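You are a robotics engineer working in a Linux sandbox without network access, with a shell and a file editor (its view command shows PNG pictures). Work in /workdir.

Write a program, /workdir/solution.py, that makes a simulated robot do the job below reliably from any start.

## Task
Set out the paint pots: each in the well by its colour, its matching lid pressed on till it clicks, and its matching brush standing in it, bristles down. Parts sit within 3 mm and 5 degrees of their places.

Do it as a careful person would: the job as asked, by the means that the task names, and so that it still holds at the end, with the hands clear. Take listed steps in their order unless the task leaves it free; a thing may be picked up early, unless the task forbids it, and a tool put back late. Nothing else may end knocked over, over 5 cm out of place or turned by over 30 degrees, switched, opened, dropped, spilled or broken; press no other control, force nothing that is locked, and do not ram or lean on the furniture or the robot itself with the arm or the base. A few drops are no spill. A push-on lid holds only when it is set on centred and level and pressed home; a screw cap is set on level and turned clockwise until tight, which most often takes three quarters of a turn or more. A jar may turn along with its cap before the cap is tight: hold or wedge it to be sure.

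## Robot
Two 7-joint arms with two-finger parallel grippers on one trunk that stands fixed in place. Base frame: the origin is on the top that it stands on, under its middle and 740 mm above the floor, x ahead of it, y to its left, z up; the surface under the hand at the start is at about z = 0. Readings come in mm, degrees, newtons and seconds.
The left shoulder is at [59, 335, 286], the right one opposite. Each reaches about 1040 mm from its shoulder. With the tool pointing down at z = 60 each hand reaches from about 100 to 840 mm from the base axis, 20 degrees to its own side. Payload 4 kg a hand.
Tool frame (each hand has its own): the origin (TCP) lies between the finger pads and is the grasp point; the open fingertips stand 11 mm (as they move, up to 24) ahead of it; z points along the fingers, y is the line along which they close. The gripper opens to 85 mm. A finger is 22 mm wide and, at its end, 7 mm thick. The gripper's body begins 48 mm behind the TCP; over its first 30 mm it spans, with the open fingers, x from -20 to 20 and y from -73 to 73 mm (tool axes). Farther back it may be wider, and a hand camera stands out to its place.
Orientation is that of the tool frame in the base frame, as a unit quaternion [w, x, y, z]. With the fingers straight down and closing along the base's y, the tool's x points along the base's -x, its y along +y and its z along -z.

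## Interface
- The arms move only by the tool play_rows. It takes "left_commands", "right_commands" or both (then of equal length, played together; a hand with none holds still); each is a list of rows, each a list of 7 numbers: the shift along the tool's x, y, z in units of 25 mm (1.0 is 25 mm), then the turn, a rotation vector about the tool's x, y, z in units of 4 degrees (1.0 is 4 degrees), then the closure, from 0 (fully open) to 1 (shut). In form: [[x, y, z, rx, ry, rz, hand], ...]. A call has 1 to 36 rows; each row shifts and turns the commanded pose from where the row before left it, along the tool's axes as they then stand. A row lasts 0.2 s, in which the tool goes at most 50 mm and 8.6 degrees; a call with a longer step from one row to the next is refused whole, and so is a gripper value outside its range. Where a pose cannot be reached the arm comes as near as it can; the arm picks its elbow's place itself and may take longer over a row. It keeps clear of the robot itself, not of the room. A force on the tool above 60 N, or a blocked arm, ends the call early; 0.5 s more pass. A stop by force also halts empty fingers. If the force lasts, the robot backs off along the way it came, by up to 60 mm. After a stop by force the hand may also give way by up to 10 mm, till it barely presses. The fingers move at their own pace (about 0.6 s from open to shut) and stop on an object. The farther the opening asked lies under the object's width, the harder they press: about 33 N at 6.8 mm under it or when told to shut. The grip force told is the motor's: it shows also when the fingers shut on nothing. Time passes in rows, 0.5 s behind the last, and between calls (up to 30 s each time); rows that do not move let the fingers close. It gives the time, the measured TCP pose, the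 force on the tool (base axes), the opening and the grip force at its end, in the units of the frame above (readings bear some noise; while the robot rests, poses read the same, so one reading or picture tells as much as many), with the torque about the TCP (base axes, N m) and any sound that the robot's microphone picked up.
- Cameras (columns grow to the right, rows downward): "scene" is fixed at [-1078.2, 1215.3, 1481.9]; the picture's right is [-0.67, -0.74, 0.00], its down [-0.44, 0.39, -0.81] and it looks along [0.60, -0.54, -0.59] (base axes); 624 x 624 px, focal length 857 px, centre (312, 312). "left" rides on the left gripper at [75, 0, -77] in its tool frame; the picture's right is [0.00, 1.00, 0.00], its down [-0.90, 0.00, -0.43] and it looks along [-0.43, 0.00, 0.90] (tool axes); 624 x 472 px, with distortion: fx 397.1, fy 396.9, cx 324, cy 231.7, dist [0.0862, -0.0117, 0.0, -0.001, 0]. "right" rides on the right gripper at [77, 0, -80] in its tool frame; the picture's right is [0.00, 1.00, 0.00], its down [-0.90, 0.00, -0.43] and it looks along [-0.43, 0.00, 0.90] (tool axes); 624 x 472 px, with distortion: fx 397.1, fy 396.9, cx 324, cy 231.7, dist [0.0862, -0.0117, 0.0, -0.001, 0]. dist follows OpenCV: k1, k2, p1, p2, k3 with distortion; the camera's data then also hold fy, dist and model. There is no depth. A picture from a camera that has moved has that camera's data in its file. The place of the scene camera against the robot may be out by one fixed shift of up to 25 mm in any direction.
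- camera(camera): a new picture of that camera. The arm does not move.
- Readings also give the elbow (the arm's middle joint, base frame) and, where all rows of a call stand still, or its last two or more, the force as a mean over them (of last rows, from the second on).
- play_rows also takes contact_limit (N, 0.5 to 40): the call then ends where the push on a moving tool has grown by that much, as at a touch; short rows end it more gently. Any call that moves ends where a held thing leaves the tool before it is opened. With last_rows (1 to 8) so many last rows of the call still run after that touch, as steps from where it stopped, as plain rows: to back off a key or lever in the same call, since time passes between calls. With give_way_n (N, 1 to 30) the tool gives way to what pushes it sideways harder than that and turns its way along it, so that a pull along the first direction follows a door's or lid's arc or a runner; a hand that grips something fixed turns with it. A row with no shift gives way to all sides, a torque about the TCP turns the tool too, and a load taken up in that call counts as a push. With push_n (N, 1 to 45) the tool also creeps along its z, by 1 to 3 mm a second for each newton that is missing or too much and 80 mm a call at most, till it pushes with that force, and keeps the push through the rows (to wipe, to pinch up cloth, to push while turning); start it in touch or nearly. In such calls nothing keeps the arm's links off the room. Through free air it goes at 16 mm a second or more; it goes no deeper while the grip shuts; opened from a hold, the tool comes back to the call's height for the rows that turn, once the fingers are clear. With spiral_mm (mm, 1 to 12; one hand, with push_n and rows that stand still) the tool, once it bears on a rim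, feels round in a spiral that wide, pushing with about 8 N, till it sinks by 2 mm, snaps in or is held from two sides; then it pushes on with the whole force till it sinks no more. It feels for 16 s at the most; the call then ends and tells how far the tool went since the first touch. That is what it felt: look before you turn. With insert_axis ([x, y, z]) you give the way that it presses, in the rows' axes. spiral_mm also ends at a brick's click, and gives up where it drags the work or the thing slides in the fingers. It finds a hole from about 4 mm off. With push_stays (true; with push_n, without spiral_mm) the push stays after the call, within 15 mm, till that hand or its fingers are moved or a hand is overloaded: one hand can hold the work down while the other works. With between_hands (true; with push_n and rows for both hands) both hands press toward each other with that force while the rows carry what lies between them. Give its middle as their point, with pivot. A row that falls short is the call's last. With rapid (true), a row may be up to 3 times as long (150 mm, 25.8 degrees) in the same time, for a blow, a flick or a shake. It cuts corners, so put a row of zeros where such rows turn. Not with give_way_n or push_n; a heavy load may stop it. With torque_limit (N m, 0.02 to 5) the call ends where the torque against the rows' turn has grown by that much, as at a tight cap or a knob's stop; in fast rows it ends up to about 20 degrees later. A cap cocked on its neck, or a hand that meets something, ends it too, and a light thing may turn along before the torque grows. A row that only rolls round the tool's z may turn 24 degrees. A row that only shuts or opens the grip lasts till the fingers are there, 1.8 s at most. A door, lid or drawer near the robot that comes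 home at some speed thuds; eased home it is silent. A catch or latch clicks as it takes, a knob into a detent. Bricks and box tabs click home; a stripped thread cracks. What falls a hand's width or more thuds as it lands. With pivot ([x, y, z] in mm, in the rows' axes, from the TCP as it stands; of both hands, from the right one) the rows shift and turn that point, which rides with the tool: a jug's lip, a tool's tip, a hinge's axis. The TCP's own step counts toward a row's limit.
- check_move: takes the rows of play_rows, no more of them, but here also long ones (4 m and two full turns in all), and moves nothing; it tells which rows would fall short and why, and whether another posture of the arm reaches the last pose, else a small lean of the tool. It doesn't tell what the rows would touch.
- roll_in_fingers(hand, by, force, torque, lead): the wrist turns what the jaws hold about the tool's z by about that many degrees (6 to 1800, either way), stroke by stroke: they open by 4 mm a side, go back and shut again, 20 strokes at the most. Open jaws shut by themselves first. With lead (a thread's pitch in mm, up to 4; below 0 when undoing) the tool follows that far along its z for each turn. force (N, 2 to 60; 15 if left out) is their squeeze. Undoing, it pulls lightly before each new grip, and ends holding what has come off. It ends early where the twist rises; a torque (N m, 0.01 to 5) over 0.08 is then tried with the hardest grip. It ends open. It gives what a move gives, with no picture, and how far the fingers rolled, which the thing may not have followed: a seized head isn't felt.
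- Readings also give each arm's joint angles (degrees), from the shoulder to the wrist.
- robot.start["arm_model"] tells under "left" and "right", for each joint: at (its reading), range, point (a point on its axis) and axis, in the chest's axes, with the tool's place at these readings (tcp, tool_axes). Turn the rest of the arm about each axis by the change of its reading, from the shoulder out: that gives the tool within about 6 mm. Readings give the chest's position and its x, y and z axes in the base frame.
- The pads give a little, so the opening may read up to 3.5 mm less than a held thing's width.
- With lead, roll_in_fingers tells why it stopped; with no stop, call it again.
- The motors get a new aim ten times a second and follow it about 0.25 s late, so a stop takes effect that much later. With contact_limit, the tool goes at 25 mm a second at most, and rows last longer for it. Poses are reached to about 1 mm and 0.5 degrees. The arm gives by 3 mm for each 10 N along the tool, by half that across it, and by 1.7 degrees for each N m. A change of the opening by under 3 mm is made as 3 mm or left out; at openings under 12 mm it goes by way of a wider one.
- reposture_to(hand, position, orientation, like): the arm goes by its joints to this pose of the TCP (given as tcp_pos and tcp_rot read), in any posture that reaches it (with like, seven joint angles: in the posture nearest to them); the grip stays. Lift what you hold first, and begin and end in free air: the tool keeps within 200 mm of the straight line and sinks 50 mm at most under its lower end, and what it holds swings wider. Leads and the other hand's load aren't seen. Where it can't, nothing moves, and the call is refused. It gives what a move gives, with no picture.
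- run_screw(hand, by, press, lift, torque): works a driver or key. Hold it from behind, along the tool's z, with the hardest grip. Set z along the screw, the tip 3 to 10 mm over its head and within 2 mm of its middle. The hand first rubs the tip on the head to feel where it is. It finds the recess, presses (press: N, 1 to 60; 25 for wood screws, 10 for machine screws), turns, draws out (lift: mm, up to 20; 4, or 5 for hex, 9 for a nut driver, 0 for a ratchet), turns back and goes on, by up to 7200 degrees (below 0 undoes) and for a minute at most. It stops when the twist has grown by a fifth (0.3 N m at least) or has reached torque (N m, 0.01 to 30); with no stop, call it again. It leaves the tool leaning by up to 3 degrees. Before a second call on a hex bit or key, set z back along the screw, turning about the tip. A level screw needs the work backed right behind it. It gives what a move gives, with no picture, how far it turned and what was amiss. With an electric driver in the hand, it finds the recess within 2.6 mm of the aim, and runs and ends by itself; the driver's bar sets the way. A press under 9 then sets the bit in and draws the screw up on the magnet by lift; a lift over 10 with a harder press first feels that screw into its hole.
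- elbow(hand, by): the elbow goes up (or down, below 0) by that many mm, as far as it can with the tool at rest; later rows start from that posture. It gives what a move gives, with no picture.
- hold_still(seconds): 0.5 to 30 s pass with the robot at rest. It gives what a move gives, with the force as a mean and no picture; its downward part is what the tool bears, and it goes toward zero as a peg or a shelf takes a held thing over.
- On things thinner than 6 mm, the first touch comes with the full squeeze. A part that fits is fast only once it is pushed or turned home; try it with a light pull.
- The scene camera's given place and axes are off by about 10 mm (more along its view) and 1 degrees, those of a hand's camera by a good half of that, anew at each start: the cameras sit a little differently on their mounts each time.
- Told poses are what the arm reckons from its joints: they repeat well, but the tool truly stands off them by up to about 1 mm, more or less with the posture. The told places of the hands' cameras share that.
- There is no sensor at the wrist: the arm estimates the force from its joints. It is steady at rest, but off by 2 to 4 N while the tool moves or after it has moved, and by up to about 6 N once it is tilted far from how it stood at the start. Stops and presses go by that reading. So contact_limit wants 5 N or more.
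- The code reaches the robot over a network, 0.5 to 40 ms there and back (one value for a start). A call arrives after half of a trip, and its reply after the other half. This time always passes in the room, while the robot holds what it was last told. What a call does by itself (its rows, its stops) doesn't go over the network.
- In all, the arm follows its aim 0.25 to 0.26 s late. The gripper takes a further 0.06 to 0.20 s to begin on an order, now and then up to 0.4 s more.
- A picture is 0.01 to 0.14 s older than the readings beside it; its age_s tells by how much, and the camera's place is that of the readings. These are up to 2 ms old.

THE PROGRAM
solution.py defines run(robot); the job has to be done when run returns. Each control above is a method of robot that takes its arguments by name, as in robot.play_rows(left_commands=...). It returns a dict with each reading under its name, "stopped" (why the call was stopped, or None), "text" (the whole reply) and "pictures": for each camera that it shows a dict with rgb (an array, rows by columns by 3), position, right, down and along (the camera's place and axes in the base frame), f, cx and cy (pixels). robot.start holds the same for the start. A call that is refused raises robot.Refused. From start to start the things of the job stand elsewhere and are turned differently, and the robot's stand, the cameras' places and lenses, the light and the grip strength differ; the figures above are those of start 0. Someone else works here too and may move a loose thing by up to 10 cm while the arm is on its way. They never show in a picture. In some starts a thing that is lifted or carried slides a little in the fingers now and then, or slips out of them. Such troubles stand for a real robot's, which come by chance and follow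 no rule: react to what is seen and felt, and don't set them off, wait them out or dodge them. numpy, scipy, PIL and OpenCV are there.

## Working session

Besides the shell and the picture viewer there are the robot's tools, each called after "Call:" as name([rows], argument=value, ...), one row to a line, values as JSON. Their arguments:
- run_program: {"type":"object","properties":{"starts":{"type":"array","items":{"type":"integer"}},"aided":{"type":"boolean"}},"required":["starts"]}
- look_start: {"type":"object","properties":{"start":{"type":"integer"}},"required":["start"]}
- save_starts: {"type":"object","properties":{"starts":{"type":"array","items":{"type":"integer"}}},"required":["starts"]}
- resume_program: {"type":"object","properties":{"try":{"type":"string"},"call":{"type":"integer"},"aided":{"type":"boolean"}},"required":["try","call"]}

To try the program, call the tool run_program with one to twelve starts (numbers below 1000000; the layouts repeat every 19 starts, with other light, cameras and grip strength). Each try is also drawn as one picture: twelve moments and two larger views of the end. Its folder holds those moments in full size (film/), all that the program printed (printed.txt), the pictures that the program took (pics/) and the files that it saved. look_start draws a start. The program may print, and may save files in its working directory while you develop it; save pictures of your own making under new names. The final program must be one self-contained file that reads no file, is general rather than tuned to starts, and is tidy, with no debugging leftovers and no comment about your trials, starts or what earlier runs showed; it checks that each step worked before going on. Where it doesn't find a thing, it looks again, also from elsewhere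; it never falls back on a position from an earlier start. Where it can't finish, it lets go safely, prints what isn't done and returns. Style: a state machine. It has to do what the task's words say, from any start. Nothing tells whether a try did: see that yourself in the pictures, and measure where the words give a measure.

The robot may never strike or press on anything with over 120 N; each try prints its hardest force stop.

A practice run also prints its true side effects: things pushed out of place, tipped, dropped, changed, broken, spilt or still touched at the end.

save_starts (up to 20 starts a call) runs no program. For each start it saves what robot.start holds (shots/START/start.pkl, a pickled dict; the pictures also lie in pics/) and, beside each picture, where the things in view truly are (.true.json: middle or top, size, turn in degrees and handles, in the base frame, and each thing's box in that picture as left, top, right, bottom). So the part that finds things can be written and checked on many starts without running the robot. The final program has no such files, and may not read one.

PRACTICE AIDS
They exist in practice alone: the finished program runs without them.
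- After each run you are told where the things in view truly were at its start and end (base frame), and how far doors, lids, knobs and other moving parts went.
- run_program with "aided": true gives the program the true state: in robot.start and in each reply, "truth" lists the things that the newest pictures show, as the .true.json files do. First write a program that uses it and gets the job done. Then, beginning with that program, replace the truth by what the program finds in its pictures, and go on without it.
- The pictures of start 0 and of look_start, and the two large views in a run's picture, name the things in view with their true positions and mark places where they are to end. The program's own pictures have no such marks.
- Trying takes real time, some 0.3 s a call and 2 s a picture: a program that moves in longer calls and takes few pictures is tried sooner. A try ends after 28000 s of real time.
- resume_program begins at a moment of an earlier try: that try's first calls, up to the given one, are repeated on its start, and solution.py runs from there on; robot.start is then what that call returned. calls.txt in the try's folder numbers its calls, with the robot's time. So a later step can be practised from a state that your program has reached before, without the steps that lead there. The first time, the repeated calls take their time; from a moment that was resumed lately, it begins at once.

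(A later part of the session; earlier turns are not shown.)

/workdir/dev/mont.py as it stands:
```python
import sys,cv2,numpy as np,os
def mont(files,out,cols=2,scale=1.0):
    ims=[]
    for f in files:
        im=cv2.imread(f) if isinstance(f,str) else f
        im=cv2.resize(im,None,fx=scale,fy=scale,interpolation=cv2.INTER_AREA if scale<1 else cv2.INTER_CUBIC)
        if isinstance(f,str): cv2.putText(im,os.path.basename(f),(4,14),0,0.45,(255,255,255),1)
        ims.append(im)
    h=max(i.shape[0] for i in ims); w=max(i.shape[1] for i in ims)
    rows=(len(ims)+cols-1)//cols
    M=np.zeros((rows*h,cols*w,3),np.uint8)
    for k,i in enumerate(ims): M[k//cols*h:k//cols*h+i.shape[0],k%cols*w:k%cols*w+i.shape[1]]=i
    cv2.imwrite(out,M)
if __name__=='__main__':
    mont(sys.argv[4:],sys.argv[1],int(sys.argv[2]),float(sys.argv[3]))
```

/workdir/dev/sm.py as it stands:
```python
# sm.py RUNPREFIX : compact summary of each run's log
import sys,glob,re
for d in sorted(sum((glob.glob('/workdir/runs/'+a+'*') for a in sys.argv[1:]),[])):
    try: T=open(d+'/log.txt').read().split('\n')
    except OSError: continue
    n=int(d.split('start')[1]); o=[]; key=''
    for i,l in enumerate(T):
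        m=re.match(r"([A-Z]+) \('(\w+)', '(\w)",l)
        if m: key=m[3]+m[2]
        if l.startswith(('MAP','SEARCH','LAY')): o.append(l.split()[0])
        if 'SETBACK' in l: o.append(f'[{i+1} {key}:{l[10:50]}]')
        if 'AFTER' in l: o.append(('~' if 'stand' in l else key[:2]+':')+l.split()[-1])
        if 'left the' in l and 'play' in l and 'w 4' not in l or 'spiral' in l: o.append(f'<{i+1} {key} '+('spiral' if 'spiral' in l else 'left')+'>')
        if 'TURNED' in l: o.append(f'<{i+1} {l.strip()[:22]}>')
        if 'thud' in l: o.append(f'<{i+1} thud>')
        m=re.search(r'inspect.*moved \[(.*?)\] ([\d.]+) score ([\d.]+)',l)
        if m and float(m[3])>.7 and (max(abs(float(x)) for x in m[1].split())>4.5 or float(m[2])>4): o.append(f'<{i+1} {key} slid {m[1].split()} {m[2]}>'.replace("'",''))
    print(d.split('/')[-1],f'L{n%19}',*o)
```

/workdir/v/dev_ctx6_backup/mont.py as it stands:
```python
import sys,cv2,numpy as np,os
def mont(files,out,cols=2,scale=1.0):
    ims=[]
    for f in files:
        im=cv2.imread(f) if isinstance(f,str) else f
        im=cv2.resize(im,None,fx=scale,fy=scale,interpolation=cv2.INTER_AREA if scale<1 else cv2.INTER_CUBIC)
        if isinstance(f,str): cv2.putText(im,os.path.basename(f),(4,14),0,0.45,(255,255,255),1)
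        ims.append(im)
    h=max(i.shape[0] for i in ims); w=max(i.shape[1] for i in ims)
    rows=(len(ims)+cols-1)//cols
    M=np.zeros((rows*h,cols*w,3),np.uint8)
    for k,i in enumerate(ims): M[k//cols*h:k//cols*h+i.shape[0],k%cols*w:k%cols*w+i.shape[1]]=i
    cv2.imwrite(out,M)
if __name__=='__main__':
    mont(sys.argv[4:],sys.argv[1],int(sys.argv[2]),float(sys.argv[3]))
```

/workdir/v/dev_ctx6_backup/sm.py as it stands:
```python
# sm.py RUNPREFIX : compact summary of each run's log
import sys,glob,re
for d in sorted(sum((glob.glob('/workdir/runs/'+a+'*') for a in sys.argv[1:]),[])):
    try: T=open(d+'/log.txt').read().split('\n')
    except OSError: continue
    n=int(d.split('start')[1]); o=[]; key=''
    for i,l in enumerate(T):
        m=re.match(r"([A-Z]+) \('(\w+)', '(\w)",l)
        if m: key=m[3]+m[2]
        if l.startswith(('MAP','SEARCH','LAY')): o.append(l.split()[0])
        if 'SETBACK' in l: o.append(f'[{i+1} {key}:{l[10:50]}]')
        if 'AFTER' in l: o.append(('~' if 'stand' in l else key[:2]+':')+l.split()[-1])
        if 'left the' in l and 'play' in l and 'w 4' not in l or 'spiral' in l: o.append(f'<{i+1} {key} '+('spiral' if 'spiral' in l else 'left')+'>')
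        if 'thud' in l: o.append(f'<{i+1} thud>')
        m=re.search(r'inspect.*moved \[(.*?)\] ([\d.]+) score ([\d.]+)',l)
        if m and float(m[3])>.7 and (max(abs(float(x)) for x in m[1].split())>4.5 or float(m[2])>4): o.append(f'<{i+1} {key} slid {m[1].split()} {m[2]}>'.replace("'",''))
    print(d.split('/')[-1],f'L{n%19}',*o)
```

Call:
run_program(starts=[609,611,612,613,614,615,616,617,618,619])

```text
start 609: the program ran to its end; ended at 1243 s after 728 calls; force stops 0; side effects: none; picture: runs/033_start609/film.png
truly, at the start (base frame, mm): red paint pot middle [364.0, 212.0, 30.0], turned -16.0 degrees; red chubby brush middle [296.0, -470.0, 24.0], turned -98.0 degrees; yellow paint pot middle [209.0, 261.0, 30.0], turned -117.0 degrees; yellow chubby brush middle [318.0, -321.0, 24.0], turned -98.0 degrees; green paint pot middle [208.0, 361.0, 30.0], turned -108.0 degrees; green chubby brush middle [303.0, -420.0, 24.0], turned -98.0 degrees; blue chubby brush middle [310.0, -372.0, 24.0], turned -98.0 degrees; red funnel lid middle [392.0, -54.0, 20.0], turned -106.0 degrees; yellow funnel lid middle [318.0, -224.0, 29.0], turned -93.0 degrees; green funnel lid middle [305.0, 103.0, 29.0], turned -172.0 degrees; blue funnel lid middle [323.0, -144.0, 29.0], turned -93.0 degrees; leaflet middle [533.0, -79.0, 133.0], turned -90.0 degrees; brush rest middle [307.0, -396.0, 13.0], turned -98.0 degrees; lid block middle [325.0, -104.0, 19.0], turned -93.0 degrees
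truly, at the end (base frame, mm): red paint pot middle [210.0, 40.0, 38.0], turned 34.0 degrees; red chubby brush middle [211.0, 40.0, 98.0], turned -60.0 degrees; yellow paint pot middle [210.0, -40.0, 38.0], turned 174.0 degrees; yellow chubby brush middle [210.0, -40.0, 98.0], turned -60.0 degrees; green paint pot middle [210.0, -120.0, 38.0], turned -38.0 degrees; green chubby brush middle [210.0, -120.0, 98.0], turned -115.0 degrees; blue paint pot middle [210.0, -200.0, 38.0], turned 12.0 degrees; blue chubby brush middle [209.0, -200.0, 98.0], turned 157.0 degrees; red funnel lid middle [210.0, 40.0, 50.0], turned 108.0 degrees; yellow funnel lid middle [210.0, -40.0, 50.0], turned -133.0 degrees; green funnel lid middle [210.0, -120.0, 50.0], turned 121.0 degrees; blue funnel lid middle [210.0, -200.0, 50.0], turned -92.0 degrees
All four paint pots are set out.

start 611: the program ran to its end; ended at 1104 s after 695 calls; force stops 0; side effects: none; picture: runs/033_start611/film.png
truly, at the start (base frame, mm): red paint pot middle [427.0, 255.0, 30.0], turned -28.0 degrees; red chubby brush middle [229.0, -357.0, 24.0], turned -85.0 degrees; yellow paint pot middle [377.0, 406.0, 30.0], turned -151.0 degrees; yellow chubby brush middle [215.0, -207.0, 24.0], turned -85.0 degrees; green paint pot middle [275.0, 420.0, 30.0], turned -122.0 degrees; green chubby brush middle [224.0, -307.0, 24.0], turned -85.0 degrees; blue paint pot middle [212.0, 306.0, 30.0], turned -21.0 degrees; blue chubby brush middle [220.0, -259.0, 24.0], turned -85.0 degrees; red funnel lid middle [430.0, 60.0, 29.0], turned -90.0 degrees; yellow funnel lid middle [408.0, -180.0, 23.0], turned -167.0 degrees; green funnel lid middle [430.0, 140.0, 29.0], turned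 -90.0 degrees; blue funnel lid middle [430.0, -20.0, 29.0], turned -90.0 degrees; lid block middle [430.0, 20.0, 19.0], turned -90.0 degrees; leaflet middle [645.0, 10.0, 133.0], turned -98.0 degrees; brush rest middle [222.0, -283.0, 13.0], turned -85.0 degrees
truly, at the end (base frame, mm): red paint pot middle [310.0, 140.0, 38.0], turned 23.0 degrees; red chubby brush middle [309.0, 140.0, 98.0], turned -17.0 degrees; yellow paint pot middle [310.0, 60.0, 38.0], turned -171.0 degrees; yellow chubby brush middle [311.0, 59.0, 98.0], turned 126.0 degrees; green paint pot middle [310.0, -20.0, 38.0], turned -135.0 degrees; green chubby brush middle [310.0, -19.0, 98.0], turned 134.0 degrees; blue paint pot middle [310.0, -100.0, 38.0], turned -79.0 degrees; blue chubby brush middle [309.0, -100.0, 98.0], turned 79.0 degrees; red funnel lid middle [310.0, 140.0, 50.0], turned -80.0 degrees; yellow funnel lid middle [310.0, 60.0, 50.0], turned -107.0 degrees; green funnel lid middle [310.0, -20.0, 50.0], turned -112.0 degrees; blue funnel lid middle [310.0, -100.0, 50.0], turned -110.0 degrees
All four paint pots are set out.

start 612: the program ran to its end; ended at 1046 s after 653 calls; force stops 0; side effects: none; picture: runs/033_start612/film.png
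truly, at the start (base frame, mm): red paint pot middle [354.0, 84.0, 30.0], turned -99.0 degrees; red chubby brush middle [293.0, -577.0, 24.0], turned -118.0 degrees; yellow paint pot middle [225.0, 301.0, 30.0], turned 85.0 degrees; yellow chubby brush middle [363.0, -445.0, 24.0], turned -118.0 degrees; green paint pot middle [55.0, 194.0, 30.0], turned 141.0 degrees; green chubby brush middle [316.0, -533.0, 24.0], turned -118.0 degrees; blue paint pot middle [166.0, -54.0, 30.0], turned 145.0 degrees; blue chubby brush middle [339.0, -491.0, 24.0], turned -118.0 degrees; red funnel lid middle [452.0, -91.0, 29.0], turned -90.0 degrees; yellow funnel lid middle [451.0, -251.0, 29.0], turned -90.0 degrees; green funnel lid middle [446.0, 63.0, 20.0], turned -136.0 degrees; blue funnel lid middle [451.0, -171.0, 29.0], turned -90.0 degrees; leaflet middle [654.0, -198.0, 133.0], turned -94.0 degrees; lid block middle [452.0, -131.0, 19.0], turned -90.0 degrees; brush rest middle [328.0, -512.0, 13.0], turned -118.0 degrees
truly, at the end (base frame, mm): red paint pot middle [310.0, -60.0, 38.0], turned -119.0 degrees; red chubby brush middle [310.0, -60.0, 98.0], turned 72.0 degrees; yellow paint pot middle [310.0, -140.0, 38.0], turned -25.0 degrees; yellow chubby brush middle [310.0, -140.0, 98.0], turned -60.0 degrees; green paint pot middle [310.0, -220.0, 38.0], turned 22.0 degrees; green chubby brush middle [310.0, -220.0, 98.0], turned -111.0 degrees; blue paint pot middle [310.0, -300.0, 38.0], turned 164.0 degrees; blue chubby brush middle [311.0, -300.0, 98.0], turned 161.0 degrees; red funnel lid middle [310.0, -60.0, 50.0], turned -91.0 degrees; yellow funnel lid middle [310.0, -140.0, 50.0], turned -39.0 degrees; green funnel lid middle [310.0, -220.0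, 50.0], turned 22.0 degrees; blue funnel lid middle [310.0, -300.0, 50.0], turned -118.0 degrees
All four paint pots are set out.

start 613: the program ran to its end; ended at 1058 s after 659 calls; force stops 0; side effects: none; picture: runs/033_start613/film.png
truly, at the start (base frame, mm): red paint pot middle [387.0, 145.0, 30.0], turned 162.0 degrees; red chubby brush middle [188.0, -423.0, 24.0], turned -122.0 degrees; yellow paint pot middle [237.0, 248.0, 30.0], turned -31.0 degrees; yellow chubby brush middle [267.0, -295.0, 24.0], turned -122.0 degrees; green paint pot middle [247.0, 365.0, 30.0], turned 46.0 degrees; green chubby brush middle [214.0, -380.0, 24.0], turned -122.0 degrees; blue paint pot middle [140.0, 51.0, 30.0], turned 93.0 degrees; blue chubby brush middle [240.0, -339.0, 24.0], turned -122.0 degrees; red funnel lid middle [384.0, -9.0, 28.0], turned -113.0 degrees; yellow funnel lid middle [384.0, -142.0, 28.0], turned 6.0 degrees; green funnel lid middle [493.0, 61.0, 20.0], turned -139.0 degrees; blue funnel lid middle [476.0, -71.0, 28.0], turned -35.0 degrees; lid block middle [430.0, -80.0, 19.0], turned -90.0 degrees; leaflet middle [666.0, -146.0, 133.0], turned -91.0 degrees; brush rest middle [227.0, -359.0, 13.0], turned -122.0 degrees
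truly, at the end (base frame, mm): red paint pot middle [310.0, 40.0, 38.0], turned 143.0 degrees; red chubby brush middle [311.0, 41.0, 98.0], turned -39.0 degrees; yellow paint pot middle [310.0, -40.0, 38.0], turned -11.0 degrees; yellow chubby brush middle [310.0, -40.0, 98.0], turned 123.0 degrees; green paint pot middle [310.0, -120.0, 38.0], turned 66.0 degrees; green chubby brush middle [311.0, -120.0, 98.0], turned 93.0 degrees; red funnel lid middle [310.0, 40.0, 50.0], turned -103.0 degrees; yellow funnel lid middle [310.0, -40.0, 50.0], turned 37.0 degrees; green funnel lid middle [310.0, -120.0, 50.0], turned 154.0 degrees
All four paint pots are set out.

start 614: the program ran to its end; ended at 1113 s after 674 calls; force stops 0; side effects: none; picture: runs/033_start614/film.png
truly, at the start (base frame, mm): red paint pot middle [440.0, 48.0, 30.0], turned 121.0 degrees; red chubby brush middle [249.0, -552.0, 24.0], turned -55.0 degrees; yellow paint pot middle [451.0, 142.0, 30.0], turned -113.0 degrees; yellow chubby brush middle [163.0, -429.0, 24.0], turned -55.0 degrees; green paint pot middle [268.0, 299.0, 30.0], turned -155.0 degrees; green chubby brush middle [221.0, -511.0, 24.0], turned -55.0 degrees; blue paint pot middle [171.0, 136.0, 30.0], turned -82.0 degrees; blue chubby brush middle [193.0, -471.0, 24.0], turned -55.0 degrees; red funnel lid middle [461.0, -200.0, 29.0], turned -93.0 degrees; yellow funnel lid middle [453.0, -360.0, 29.0], turned -93.0 degrees; green funnel lid middle [466.0, -120.0, 29.0], turned -93.0 degrees; blue funnel lid middle [457.0, -280.0, 29.0], turned -93.0 degrees; leaflet middle [648.0, -148.0, 133.0], turned -96.0 degrees; lid block middle [459.0, -240.0, 19.0], turned -93.0 degrees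; brush rest middle [207.0, -491.0, 13.0], turned -55.0 degrees
truly, at the end (base frame, mm): red paint pot middle [310.0, -60.0, 38.0], turned 111.0 degrees; red chubby brush middle [312.0, -60.0, 98.0], turned -134.0 degrees; yellow paint pot middle [310.0, -140.0, 38.0], turned -123.0 degrees; yellow chubby brush middle [312.0, -139.0, 98.0], turned -108.0 degrees; green paint pot middle [310.0, -220.0, 38.0], turned -166.0 degrees; green chubby brush middle [312.0, -219.0, 98.0], turned -121.0 degrees; blue paint pot middle [310.0, -300.0, 38.0], turned -101.0 degrees; blue chubby brush middle [311.0, -300.0, 98.0], turned -139.0 degrees; red funnel lid middle [310.0, -60.0, 50.0], turned -93.0 degrees; yellow funnel lid middle [310.0, -140.0, 50.0], turned -55.0 degrees; green funnel lid middle [310.0, -220.0, 50.0], turned -93.0 degrees; blue funnel lid middle [310.0, -300.0, 50.0], turned -73.0 degrees
pick green pot: the fingers did not get it
carry blue pot: the right arm was stopped: stopped (right hand): the held thing left the tool; the commanded pose is now the measured one
All four paint pots are set out.

start 615: the program ran to its end; ended at 1078 s after 677 calls; force stops 0; side effects: none; picture: runs/033_start615/film.png
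truly, at the start (base frame, mm): red paint pot middle [337.0, 322.0, 30.0], turned -26.0 degrees; red chubby brush middle [294.0, -372.0, 24.0], turned -92.0 degrees; yellow paint pot middle [418.0, 476.0, 30.0], turned -34.0 degrees; yellow chubby brush middle [300.0, -222.0, 24.0], turned -92.0 degrees; green paint pot middle [153.0, 365.0, 30.0], turned 5.0 degrees; green chubby brush middle [296.0, -322.0, 24.0], turned -92.0 degrees; blue paint pot middle [161.0, 210.0, 30.0], turned 9.0 degrees; blue chubby brush middle [298.0, -274.0, 24.0], turned -92.0 degrees; red funnel lid middle [401.0, 134.0, 29.0], turned -83.0 degrees; yellow funnel lid middle [413.0, -94.0, 20.0], turned 147.0 degrees; green funnel lid middle [391.0, 213.0, 29.0], turned -83.0 degrees; blue funnel lid middle [476.0, 3.0, 20.0], turned 133.0 degrees; leaflet middle [637.0, 28.0, 133.0], turned -92.0 degrees; lid block middle [405.0, 94.0, 19.0], turned -83.0 degrees; brush rest middle [297.0, -298.0, 13.0], turned -92.0 degrees
truly, at the end (base frame, mm): red paint pot middle [310.0, 140.0, 38.0], turned -16.0 degrees; red chubby brush middle [311.0, 141.0, 98.0], turned 138.0 degrees; yellow paint pot middle [310.0, 60.0, 38.0], turned -124.0 degrees; yellow chubby brush middle [310.0, 60.0, 98.0], turned -61.0 degrees; green paint pot middle [310.0, -20.0, 38.0], turned -5.0 degrees; green chubby brush middle [310.0, -20.0, 98.0], turned 119.0 degrees; blue paint pot middle [310.0, -100.0, 38.0], turned -62.0 degrees; blue chubby brush middle [310.0, -100.0, 98.0], turned 97.0 degrees; red funnel lid middle [310.0, 140.0, 50.0], turned -83.0 degrees; yellow funnel lid middle [310.0, 60.0, 50.0], turned 175.0 degrees; green funnel lid middle [310.0, -20.0, 50.0], turned -93.0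 degrees; blue funnel lid middle [310.0, -100.0, 50.0], turned 164.0 degrees
All four paint pots are set out.

start 616: the program ran to its end; ended at 1120 s after 732 calls; force stops 0; side effects: none; picture: runs/033_start616/film.png
truly, at the start (base frame, mm): red paint pot middle [399.0, 241.0, 30.0], turned 92.0 degrees; red chubby brush middle [225.0, -406.0, 24.0], turned -117.0 degrees; yellow paint pot middle [358.0, 414.0, 30.0], turned -137.0 degrees; yellow chubby brush middle [293.0, -272.0, 24.0], turned -117.0 degrees; green paint pot middle [196.0, 380.0, 30.0], turned -61.0 degrees; green chubby brush middle [248.0, -361.0, 24.0], turned -117.0 degrees; blue paint pot middle [172.0, 201.0, 30.0], turned 102.0 degrees; blue chubby brush middle [270.0, -318.0, 24.0], turned -117.0 degrees; red funnel lid middle [410.0, 64.0, 29.0], turned -94.0 degrees; yellow funnel lid middle [451.0, -244.0, 23.0], turned 32.0 degrees; green funnel lid middle [416.0, 144.0, 29.0], turned -94.0 degrees; blue funnel lid middle [457.0, -93.0, 20.0], turned -139.0 degrees; leaflet middle [631.0, -74.0, 133.0], turned -90.0 degrees; lid block middle [408.0, 24.0, 19.0], turned -94.0 degrees; brush rest middle [259.0, -340.0, 13.0], turned -117.0 degrees
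truly, at the end (base frame, mm): red paint pot middle [310.0, 140.0, 38.0], turned 122.0 degrees; red chubby brush middle [312.0, 140.0, 98.0], turned -27.0 degrees; yellow paint pot middle [310.0, 60.0, 38.0], turned 153.0 degrees; yellow chubby brush middle [309.0, 60.0, 98.0], turned 134.0 degrees; green paint pot middle [310.0, -20.0, 38.0], turned -44.0 degrees; green chubby brush middle [308.0, -21.0, 98.0], turned 114.0 degrees; blue paint pot middle [310.0, -100.0, 38.0], turned 42.0 degrees; blue chubby brush middle [310.0, -99.0, 98.0], turned 92.0 degrees; red funnel lid middle [310.0, 140.0, 50.0], turned -94.0 degrees; yellow funnel lid middle [310.0, 60.0, 50.0], turned 40.0 degrees; green funnel lid middle [310.0, -20.0, 50.0], turned -104.0 degrees; blue funnel lid middle [310.0, -100.0, 50.0], turned -107.0 degrees
All four paint pots are set out.

start 617: the program ran to its end; ended at 1040 s after 647 calls; force stops 0; side effects: none; picture: runs/033_start617/film.png
truly, at the start (base frame, mm): red paint pot middle [464.0, 256.0, 30.0], turned -83.0 degrees; red chubby brush middle [223.0, -398.0, 24.0], turned -120.0 degrees; yellow paint pot middle [406.0, 381.0, 30.0], turned -132.0 degrees; yellow chubby brush middle [298.0, -268.0, 24.0], turned -120.0 degrees; green paint pot middle [361.0, 297.0, 30.0], turned -86.0 degrees; green chubby brush middle [248.0, -355.0, 24.0], turned -120.0 degrees; blue paint pot middle [136.0, 150.0, 30.0], turned -50.0 degrees; blue chubby brush middle [272.0, -313.0, 24.0], turned -120.0 degrees; red funnel lid middle [415.0, 46.0, 29.0], turned -88.0 degrees; yellow funnel lid middle [472.0, -182.0, 23.0], turned 167.0 degrees; green funnel lid middle [479.0, 138.0, 20.0], turned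 79.0 degrees; blue funnel lid middle [479.0, -72.0, 20.0], turned -106.0 degrees; leaflet middle [672.0, 32.0, 133.0], turned -92.0 degrees; lid block middle [416.0, 6.0, 19.0], turned -88.0 degrees; brush rest middle [260.0, -334.0, 13.0], turned -120.0 degrees
truly, at the end (base frame, mm): red paint pot middle [310.0, 140.0, 38.0], turned -114.0 degrees; red chubby brush middle [310.0, 141.0, 98.0], turned -21.0 degrees; yellow paint pot middle [310.0, 60.0, 38.0], turned 167.0 degrees; yellow chubby brush middle [311.0, 58.0, 98.0], turned 132.0 degrees; green paint pot middle [310.0, -20.0, 38.0], turned -36.0 degrees; green chubby brush middle [310.0, -22.0, 98.0], turned 111.0 degrees; blue paint pot middle [310.0, -100.0, 38.0], turned -46.0 degrees; blue chubby brush middle [309.0, -99.0, 98.0], turned 101.0 degrees; red funnel lid middle [310.0, 140.0, 50.0], turned -59.0 degrees; yellow funnel lid middle [310.0, 60.0, 50.0], turned 167.0 degrees; green funnel lid middle [310.0, -20.0, 50.0], turned 74.0 degrees; blue funnel lid middle [310.0, -100.0, 50.0], turned -117.0 degrees
All four paint pots are set out.

start 618: the program ran to its end; ended at 1156 s after 718 calls; force stops 0; side effects: none; picture: runs/033_start618/film.png
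truly, at the start (base frame, mm): red paint pot middle [300.0, 283.0, 30.0], turned -163.0 degrees; red chubby brush middle [244.0, -368.0, 24.0], turned -75.0 degrees; yellow paint pot middle [368.0, 378.0, 30.0], turned 54.0 degrees; yellow chubby brush middle [204.0, -224.0, 24.0], turned -75.0 degrees; green paint pot middle [87.0, 443.0, 30.0], turned 58.0 degrees; green chubby brush middle [231.0, -320.0, 24.0], turned -75.0 degrees; blue paint pot middle [80.0, 197.0, 30.0], turned 82.0 degrees; blue chubby brush middle [218.0, -274.0, 24.0], turned -75.0 degrees; red funnel lid middle [362.0, 100.0, 29.0], turned -95.0 degrees; yellow funnel lid middle [412.0, -69.0, 20.0], turned -154.0 degrees; green funnel lid middle [400.0, 273.0, 23.0], turned 28.0 degrees; blue funnel lid middle [355.0, 20.0, 29.0], turned -95.0 degrees; leaflet middle [587.0, 179.0, 133.0], turned -93.0 degrees; lid block middle [358.0, 60.0, 19.0], turned -95.0 degrees
truly, at the end (base frame, mm): red paint pot middle [260.0, 190.0, 38.0], turned 167.0 degrees; red chubby brush middle [259.0, 191.0, 98.0], turned -14.0 degrees; yellow paint pot middle [260.0, 110.0, 38.0], turned 62.0 degrees; yellow chubby brush middle [259.0, 109.0, 98.0], turned 151.0 degrees; green paint pot middle [260.0, 30.0, 38.0], turned 8.0 degrees; green chubby brush middle [260.0, 30.0, 98.0], turned 144.0 degrees; blue paint pot middle [260.0, -50.0, 38.0], turned 82.0 degrees; blue chubby brush middle [260.0, -50.0, 98.0], turned 89.0 degrees; red funnel lid middle [260.0, 190.0, 50.0], turned -74.0 degrees; yellow funnel lid middle [260.0, 110.0, 50.0], turned -125.0 degrees; green funnel lid middle [260.0, 30.0, 50.0], turned 89.0 degrees; blue funnel lid middle [260.0, -50.0, 50.0], turned -125.0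 degrees
All four paint pots are set out.

start 619: the program ran to its end; ended at 942 s after 596 calls; force stops 0; side effects: none; picture: runs/033_start619/film.png
truly, at the start (base frame, mm): red paint pot middle [389.0, 86.0, 30.0], turned -88.0 degrees; red chubby brush middle [253.0, -572.0, 24.0], turned -72.0 degrees; yellow paint pot middle [511.0, 90.0, 30.0], turned 50.0 degrees; yellow chubby brush middle [206.0, -430.0, 24.0], turned -72.0 degrees; green paint pot middle [167.0, 157.0, 30.0], turned -115.0 degrees; green chubby brush middle [237.0, -525.0, 24.0], turned -72.0 degrees; blue paint pot middle [135.0, -45.0, 30.0], turned 104.0 degrees; blue chubby brush middle [222.0, -479.0, 24.0], turned -72.0 degrees; red funnel lid middle [396.0, -167.0, 29.0], turned -88.0 degrees; yellow funnel lid middle [505.0, -339.0, 23.0], turned 0.0 degrees; green funnel lid middle [494.0, -58.0, 23.0], turned 175.0 degrees; blue funnel lid middle [398.0, -247.0, 29.0], turned -88.0 degrees; leaflet middle [660.0, -249.0, 133.0], turned -87.0 degrees; lid block middle [397.0, -207.0, 19.0], turned -88.0 degrees; brush rest middle [230.0, -502.0, 13.0], turned -72.0 degrees
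truly, at the end (base frame, mm): yellow paint pot middle [310.0, -140.0, 38.0], turned 0.0 degrees; yellow chubby brush middle [311.0, -140.0, 98.0], turned -107.0 degrees; green paint pot middle [310.0, -220.0, 38.0], turned -115.0 degrees; green chubby brush middle [310.0, -219.0, 98.0], turned -129.0 degrees; blue paint pot middle [310.0, -300.0, 38.0], turned 124.0 degrees; blue chubby brush middle [310.0, -302.0, 98.0], turned -175.0 degrees; yellow funnel lid middle [310.0, -140.0, 50.0], turned 70.0 degrees; green funnel lid middle [310.0, -220.0, 50.0], turned 136.0 degrees; blue funnel lid middle [310.0, -300.0, 50.0], turned -98.0 degrees
something on the table has moved
All four paint pots are set out.
```

```bash
cd /workdir; python3 dev/sm.py 033
```

```text
033_start609 L1 MAP
033_start611 L3 MAP
033_start612 L4 MAP
033_start613 L5 MAP
033_start614 L6 MAP [121 gpot:the fingers did not get it] MAP <191 thud> [192 bpot:the right arm was stopped: stopped (righ] MAP
033_start615 L7 MAP
033_start616 L8 MAP
033_start617 L9 MAP <361 blid spiral>
033_start618 L10 MAP
033_start619 L11 MAP MAP
```

```bash
cd /workdir; last(){ ls $1/pics/*.png | sort -t/ -k4 -n | tail -$2 | head -1; }; sed -n 107,121p runs/033_start614/log.txt | cut -c1-170; grep "^\[.*gpot" runs/033_start614/log.txt | grep -o "'gpot': ([^)]*)"; python3 dev/mont.py /tmp/m.png 3 0.75 $(last runs/032_start610 1) $(last runs/033_start613 1) $(last runs/033_start619 3)
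```

```text
  #141 t245 repo l  [296.8 313.6 205. ] F [ 0.8 -2.2 -1.7] w 74.9 0.1 
  #142 t246 play l  [296.8 313.7 204.9] F [ 1.5 -1.7 -1.3] w 85.1 0.0 
   locate ('pot', 'green') pics [144] at [269.5 299.6  30.9] ax [-0.2 -0.  57.3] moved [-0.2  0.3  0.7] 0.3 score 0.95
   plan left 20 -6 lean -15.0 cost 1.5 to [ 309.9 -219.4   38. ]
PICK ('pot', 'green') cpu 14
  #145 t250 repo l  [281.9 295.5 109.7] F [ 0.4 -2.9 -1.1] w 85.1 0.1 
  #146 t252 play l  [281.9 295.6 109.8] F [ 1.3 -2.9 -1.8] w 74.2 0.1 
   pick ('pot', 'green') pics [144, 148] at [269.7 299.3  30.7] ax [-0.1 -0.  57.3] moved [ 0.1 -0.3  0.7] 0.1 score 0.98
  #149 t254 play l  [281.2 295.   99.7] F [ 1.1 -2.1 -0.4] w 74.2 0.0 
  #150 t256 play l {'contact_limit': 6} [270.8 298.7  56. ] F [ 1.4 -2.2  0. ] w 74.2 0.0 
  #151 t257 play l  [270.7 298.7  55.9] F [ 1.5 -2.2  0.2] w 46.5 0.1 
  #152 t258 play l  [270.7 298.7  55.9] F [ 1.4 -2.2  0.1] w 74.2 0.1 
  #153 t259 play l  [281.4 295.2  99.7] F [ 0.2 -1.7 -1.9] w 74.2 0.1 
  #154 t260 play l  [281.4 295.1 110.2] F [ 2.6 -1.8 -1.7] w 74.2 0.1 
  SETBACK the fingers did not get it
'gpot': ([270.0, 299.0, 30.0], 0)
'gpot': ([333.0, 246.0, 30.0], 0)
```

View /tmp/m.png

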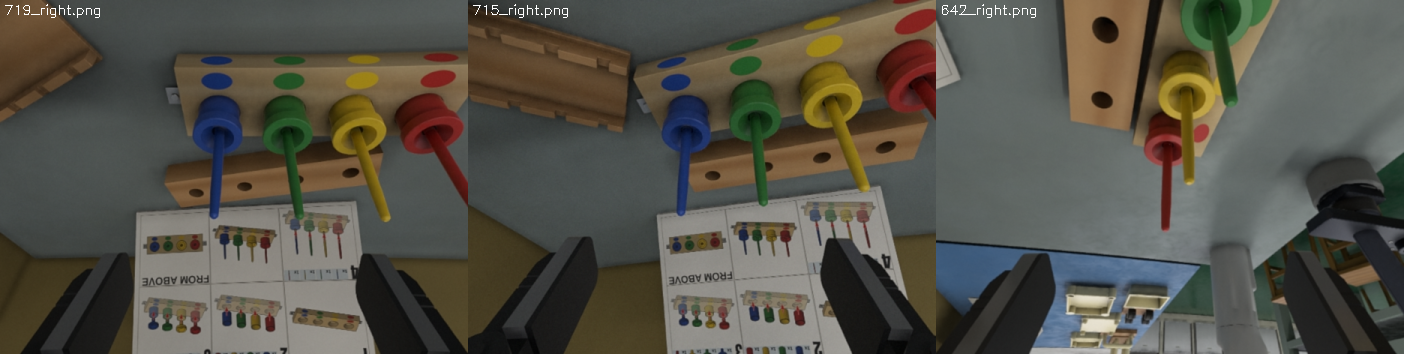

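```bash
cd /workdir; cat dev/x2.py; cp dev/lib.py v/lib_v3.py
```

```text
# dev only: lets one pot, one lid and one brush fall on the way
_x={}
_leg=Body.leg
def _legx(self,hand,angles,position,axes):
    if not _x:
        _x['rng']=r=np.random.default_rng(int(abs(self.robot.start['right_tcp_pos'][0]*10+self.robot.start['left_tcp_pos'][1]*100)))
        _x['todo']={(k,COLOURS[r.integers(4)]) for k in KINDS}
    if self.load[hand] and self.load[hand][0] in _x['todo']:
        key=self.load[hand][0]; _x['todo'].discard(key); f=np.clip(_x['rng'].uniform(-.2,1.1),0,1)
        q=self.angles(hand)+f*(angles-self.angles(hand)); t,R,_,_=self.arms[hand].forward(q[None])
        if f>0: _leg(self,hand,q,t[0],R[0])
        a=self.aim[hand]; self.grip(hand,85); self.call('hold_still',seconds=2); self.grip(hand,a)
        T={t.get('name'):t for t in self.readings.get('truth') or []}.get(key[1]+' '+_NAME[key[0]])
        L('   AFTER DROP',key[1][0]+key[0]+f'@{f:.1f}:'+(f"{T['centre']}t{T['tilt']}".replace(' ','').replace('.0','') if T else '?'))
        raise Setback('sabotage')
    return _leg(self,hand,angles,position,axes)
Body.leg=_legx
```

```bash
cd /workdir; ls; ls dev; cat dev/build.sh; cat dev/x2.py; cat dev/dbg.py; wc -l solution.py
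```

```text
dev
pics
runs
shots
solution.py
start0
v
ba0.py
base0.py
build.sh
c1.py
dbg.py
e.py
ed.py
fake.py
kin0.py
kin1.py
ld.py
lib.py
lib_old.py
lint.py
mont.py
ov.py
p1.py
p2.py
p3.py
p4.py
p5.py
res.py
rl.py
s1_base.py
s2_arm.py
s3_plan.py
s4_vision.py
s5_body.py
s6_job.py
sm.py
snap.py
t1.py
t10.py
t11.py
t12.py
t13.py
t14.py
t15.py
t16.py
t17.py
t18.py
t19.py
t2.py
t20.py
t21.py
t22.py
t23.py
t24.py
t25.py
t26.py
t27.py
t28.py
t29.py
t3.py
t30.py
t31.py
t32.py
t33.py
t34.py
t35.py
t36.py
t37.py
t38.py
t39.py
t4.py
t40.py
t41.py
t42.py
t43.py
t44.py
t45.py
t46.py
t47.py
t48.py
t49.py
t5.py
t50.py
t51.py
t52.py
t53.py
t54.py
t55.py
t56.py
t57.py
t6.py
t6b.py
t7.py
t8.py
t9.py
tab.py
truth.py
u.py
ul.py
x1.py
x2.py
x3.py
x4.py
#!/bin/bash
# usage: build.sh [extra dev files appended]
cd /workdir
python3 - "$@" <<'P'
import sys,glob
fs=sorted(glob.glob('dev/s[0-9]_*.py'))+sys.argv[1:]
open('solution.py','w').write('\n\n\n'.join(open(f).read().strip('\n') for f in fs)+'\n')
open('dev/lib.py','w').write('\n\n\n'.join(open(f).read().strip('\n') for f in sorted(glob.glob('dev/s[0-9]_*.py')))+'\n')
P
python3 -c "import ast;ast.parse(open('/workdir/solution.py').read())"; wc -l solution.py
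# dev only: lets one pot, one lid and one brush fall on the way
_x={}
_leg=Body.leg
def _legx(self,hand,angles,position,axes):
    if not _x:
        _x['rng']=r=np.random.default_rng(int(abs(self.robot.start['right_tcp_pos'][0]*10+self.robot.start['left_tcp_pos'][1]*100)))
        _x['todo']={(k,COLOURS[r.integers(4)]) for k in KINDS}
    if self.load[hand] and self.load[hand][0] in _x['todo']:
        key=self.load[hand][0]; _x['todo'].discard(key); f=np.clip(_x['rng'].uniform(-.2,1.1),0,1)
        q=self.angles(hand)+f*(angles-self.angles(hand)); t,R,_,_=self.arms[hand].forward(q[None])
        if f>0: _leg(self,hand,q,t[0],R[0])
        a=self.aim[hand]; self.grip(hand,85); self.call('hold_still',seconds=2); self.grip(hand,a)
        T={t.get('name'):t for t in self.readings.get('truth') or []}.get(key[1]+' '+_NAME[key[0]])
        L('   AFTER DROP',key[1][0]+key[0]+f'@{f:.1f}:'+(f"{T['centre']}t{T['tilt']}".replace(' ','').replace('.0','') if T else '?'))
        raise Setback('sabotage')
    return _leg(self,hand,angles,position,axes)
Body.leg=_legx
# ---- development logging only
import pickle,time,traceback,sys
_LOG=open('log.txt','w'); _shots=[]; _job=[None]
def L(*a): print(*a,file=_LOG,flush=True)
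np.set_printoptions(precision=1,suppress=True,linewidth=200)
_NAME={'pot':'paint pot','lid':'funnel lid','brush':'chubby brush'}
_truth={}
def _tr(r):
    for t in (r.get('truth') or []):
        if isinstance(t,dict) and 'name' in t: _truth[t['name']]=t
def _wrap(cls,name,after):
    f=getattr(cls,name)
    def g(self,*a,**k):
        r=f(self,*a,**k); after(self,r,*a,**k); return r
    setattr(cls,name,g)
_n=[0]
def _call(self,r,control,**k):
    _n[0]+=1; R=self.readings; h=k.get('hand') or ('left' if 'left_commands' in k else 'right' if 'right_commands' in k else None)
    if control=='hold_still': return
    extra=[l for l in R['text'].split('\n') if any(w in l for w in ('heard','reach','felt','spiral','sank','slid','left the'))]
    L(f"  #{_n[0]} t{R['clock']:.0f} {control[:4]} {h[0]}",{a:b for a,b in k.items() if a in('contact_limit','push_n','spiral_mm','give_way_n')} or '',self.pose(h)[0],'F',self.force(h),'w',self.opening(h),R[h+'_grip_force'],R['stopped'] or '',*extra)
_wrap(Body,'call',_call)
class _Rob:
    def __init__(s,r): s.r=r; s.start=r.start; s.Refused=r.Refused
    def __getattr__(s,n): return getattr(s.r,n)
    def camera(s,camera):
        r=s.r.camera(camera=camera); _n[0]+=1; _truth.clear(); _tr(r); s.last=r; return r
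def _pic(self,p,hand):
    p.n=_n[0]; _shots.append(dict(n=p.n,hand=hand,shot=self.robot.last['pictures'][hand],pose=(p.tcp,p.tool),opening=p.opening,error=p.camera.error.copy(),grey=p.camera.grey,truth=dict(_truth),angles={h:self.angles(h) for h in HANDS}))
    _shots[-1]['shot']={k:v for k,v in _shots[-1]['shot'].items() if k!='rgb'}
    p.truth=dict(_truth)
_wrap(Body,'picture',_pic)
_measure=measure; _mlog=[]
def measure(key,pose,pictures,*a,**k):
    r=_measure(key,pose,pictures,*a,**k); who=sys._getframe(1).f_code.co_name
    up=[sys._getframe(i).f_code.co_name for i in (2,3)]
    if 'map' not in up and pictures and (r[1]>.5 or who not in('locate','inspect','seated')) and not (who=='locate' and 'search' in up and r[1]<.65):
        t=pictures[-1].truth.get(key[1]+' '+_NAME[key[0]])
        L(f'   {who} {key} pics',[p.n for p in pictures],'at',r[0].centre,'ax',np.round(r[0].axis*57.3,1),'moved',r[0].centre-pose.centre,f'{angle(r[0].axis,pose.axis):.1f} score {r[1]:.2f}',*(['ERR',r[0].centre-t['centre'],'tilt',t['tilt']] if t else []))
        _mlog.append((who,key,pose,r,[(p.n,p.position) for p in pictures]))
    return r
_register=register
def register(p,*a):
    r=_register(p,*a); L('   register',p.n,r); return r
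_sc=shows_change
def shows_change(p,s):
    r=_sc(p,s)
    if r: L('   CHANGE in',p.n)
    return r
_snaps=[]; _RESUME=None
def _enc(o):
    if isinstance(o,(Pose,Plan,Reach,Hold,Scene,Camera)): return ('@',type(o).__name__,_enc(dict(o.__dict__)))
    if isinstance(o,np.ndarray): return o.copy()
    if isinstance(o,(Counter,set)): return o.copy()
    if isinstance(o,(list,tuple)): return type(o)(_enc(x) for x in o)
    if isinstance(o,dict): return {k:_enc(v) for k,v in o.items()}
    return o
def _dec(o):
    if isinstance(o,tuple) and len(o)==3 and isinstance(o[0],str) and o[0]=='@':
        r=object.__new__(globals()[o[1]]); r.__dict__.update(_dec(o[2])); return r
    if isinstance(o,Counter): return o
    if isinstance(o,(list,tuple)): return type(o)(_dec(x) for x in o)
    if isinstance(o,dict): return {k:_dec(v) for k,v in o.items()}
    return o
def _snap(j,state):
    b=j.body
    return dict(n=_n[0],state=state,key=j.key,clock=b.readings['clock'],job=_enc({k:v for k,v in j.__dict__.items() if k not in('body','views','survey','visits')}),
                body=_enc({k:v for k,v in b.__dict__.items() if k in('aim','goal','load','cameras','clicked')}),readings={k:v for k,v in b.readings.items() if k not in('pictures','truth')})
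for _s in State:
    if _s is not State.END:
        def _mk(f,n):
            def g(self):
                L(n.upper(),self.key if n not in('choose',) else '',f'cpu {time.process_time():.0f}')
                _snaps.append(_snap(self,n))
                try: r=f(self)
                except Setback as e: L('  SETBACK',e); raise
                if n=='calibrate': L(self.scene.tray,[c.error for c in self.body.cameras.values()])
                if n=='map': L(self.scene.table.ravel(),self.scene.block,self.scene.rest,self.scene.leaflet,{k[1][0]+k[0]:(np.round(p.centre).tolist(),int(p.tilt())) for k,p in self.scene.parts.items() if k not in self.scene.done})
                if n=='find' and r is State.PICK: p=self.plan; L('   plan',p.hand,p.hold.along,p.hold.depth,'lean',np.round(np.degrees(np.arctan2(p.held.axis[0],-p.held.axis[2]))),'cost',round(p.cost,1),'to',p.target.centre)
                return r
            return g
        setattr(Job,_s.name.lower(),_mk(getattr(Job,_s.name.lower()),_s.name.lower()))
def _main(job): job.run()
def run(robot):
    rob=_Rob(robot)
    if _RESUME:
        import base64,zlib
        s=pickle.loads(zlib.decompress(base64.b64decode(_RESUME))); rob.start={**s['readings'],**robot.start}; _n[0]=s['n']
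        L('RESUME',s['state'],s['key'],s['clock'],robot.start.get('clock'))
    job=_job[0]=Job(rob)
    if _RESUME:
        job.__dict__.update(_dec(s['job'])); job.body.__dict__.update(_dec(s['body'])); job.body.scene=job.scene
        job.calibrate=lambda: (job.__dict__.pop('calibrate'),State[s['state'].upper()])[1]
    try: _main(job)
    finally:
        def plain(o):
            if isinstance(o,Pose): return {'centre':o.centre,'axis':o.axis}
            if isinstance(o,(list,tuple)): return type(o)(plain(x) for x in o)
            if isinstance(o,dict): return {k:plain(v) for k,v in o.items()}
            return o
        pickle.dump(plain(dict(shots=_shots,mlog=_mlog,scene=job.scene.__dict__)),open('dbg.pkl','wb')); pickle.dump(_snaps,open('snaps.pkl','wb'))
_lg=Body.let_go
def _let(self,hand,opening):
    _lg(self,hand,opening); j=_job[0]
    if j.key[0]=='brush':
        r=self.robot.hold_still(seconds=0.5); _n[0]+=1; T={t.get('name'):t for t in r.get('truth') or []}
        t,p=T.get(j.key[1]+' chubby brush'),T.get(j.key[1]+' funnel lid')
        if t and p: L('   AFTER','stand' if opening==52 else 'release',f"{int(t['centre'][0]-p['centre'][0])},{int(t['centre'][1]-p['centre'][1])}t{t['tilt']}")
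Body.let_go=_let

_tr0=turned_round
def turned_round(c,pose,pictures,solids):
    r=_tr0(c,pose,pictures,solids); who=sys._getframe(3).f_code.co_name
    if r>0.1 and who not in('locate','inspect'): L(f'   TURNED {who} {r:.2f}',[p.n for p in pictures])
    return r
2128 solution.py
```

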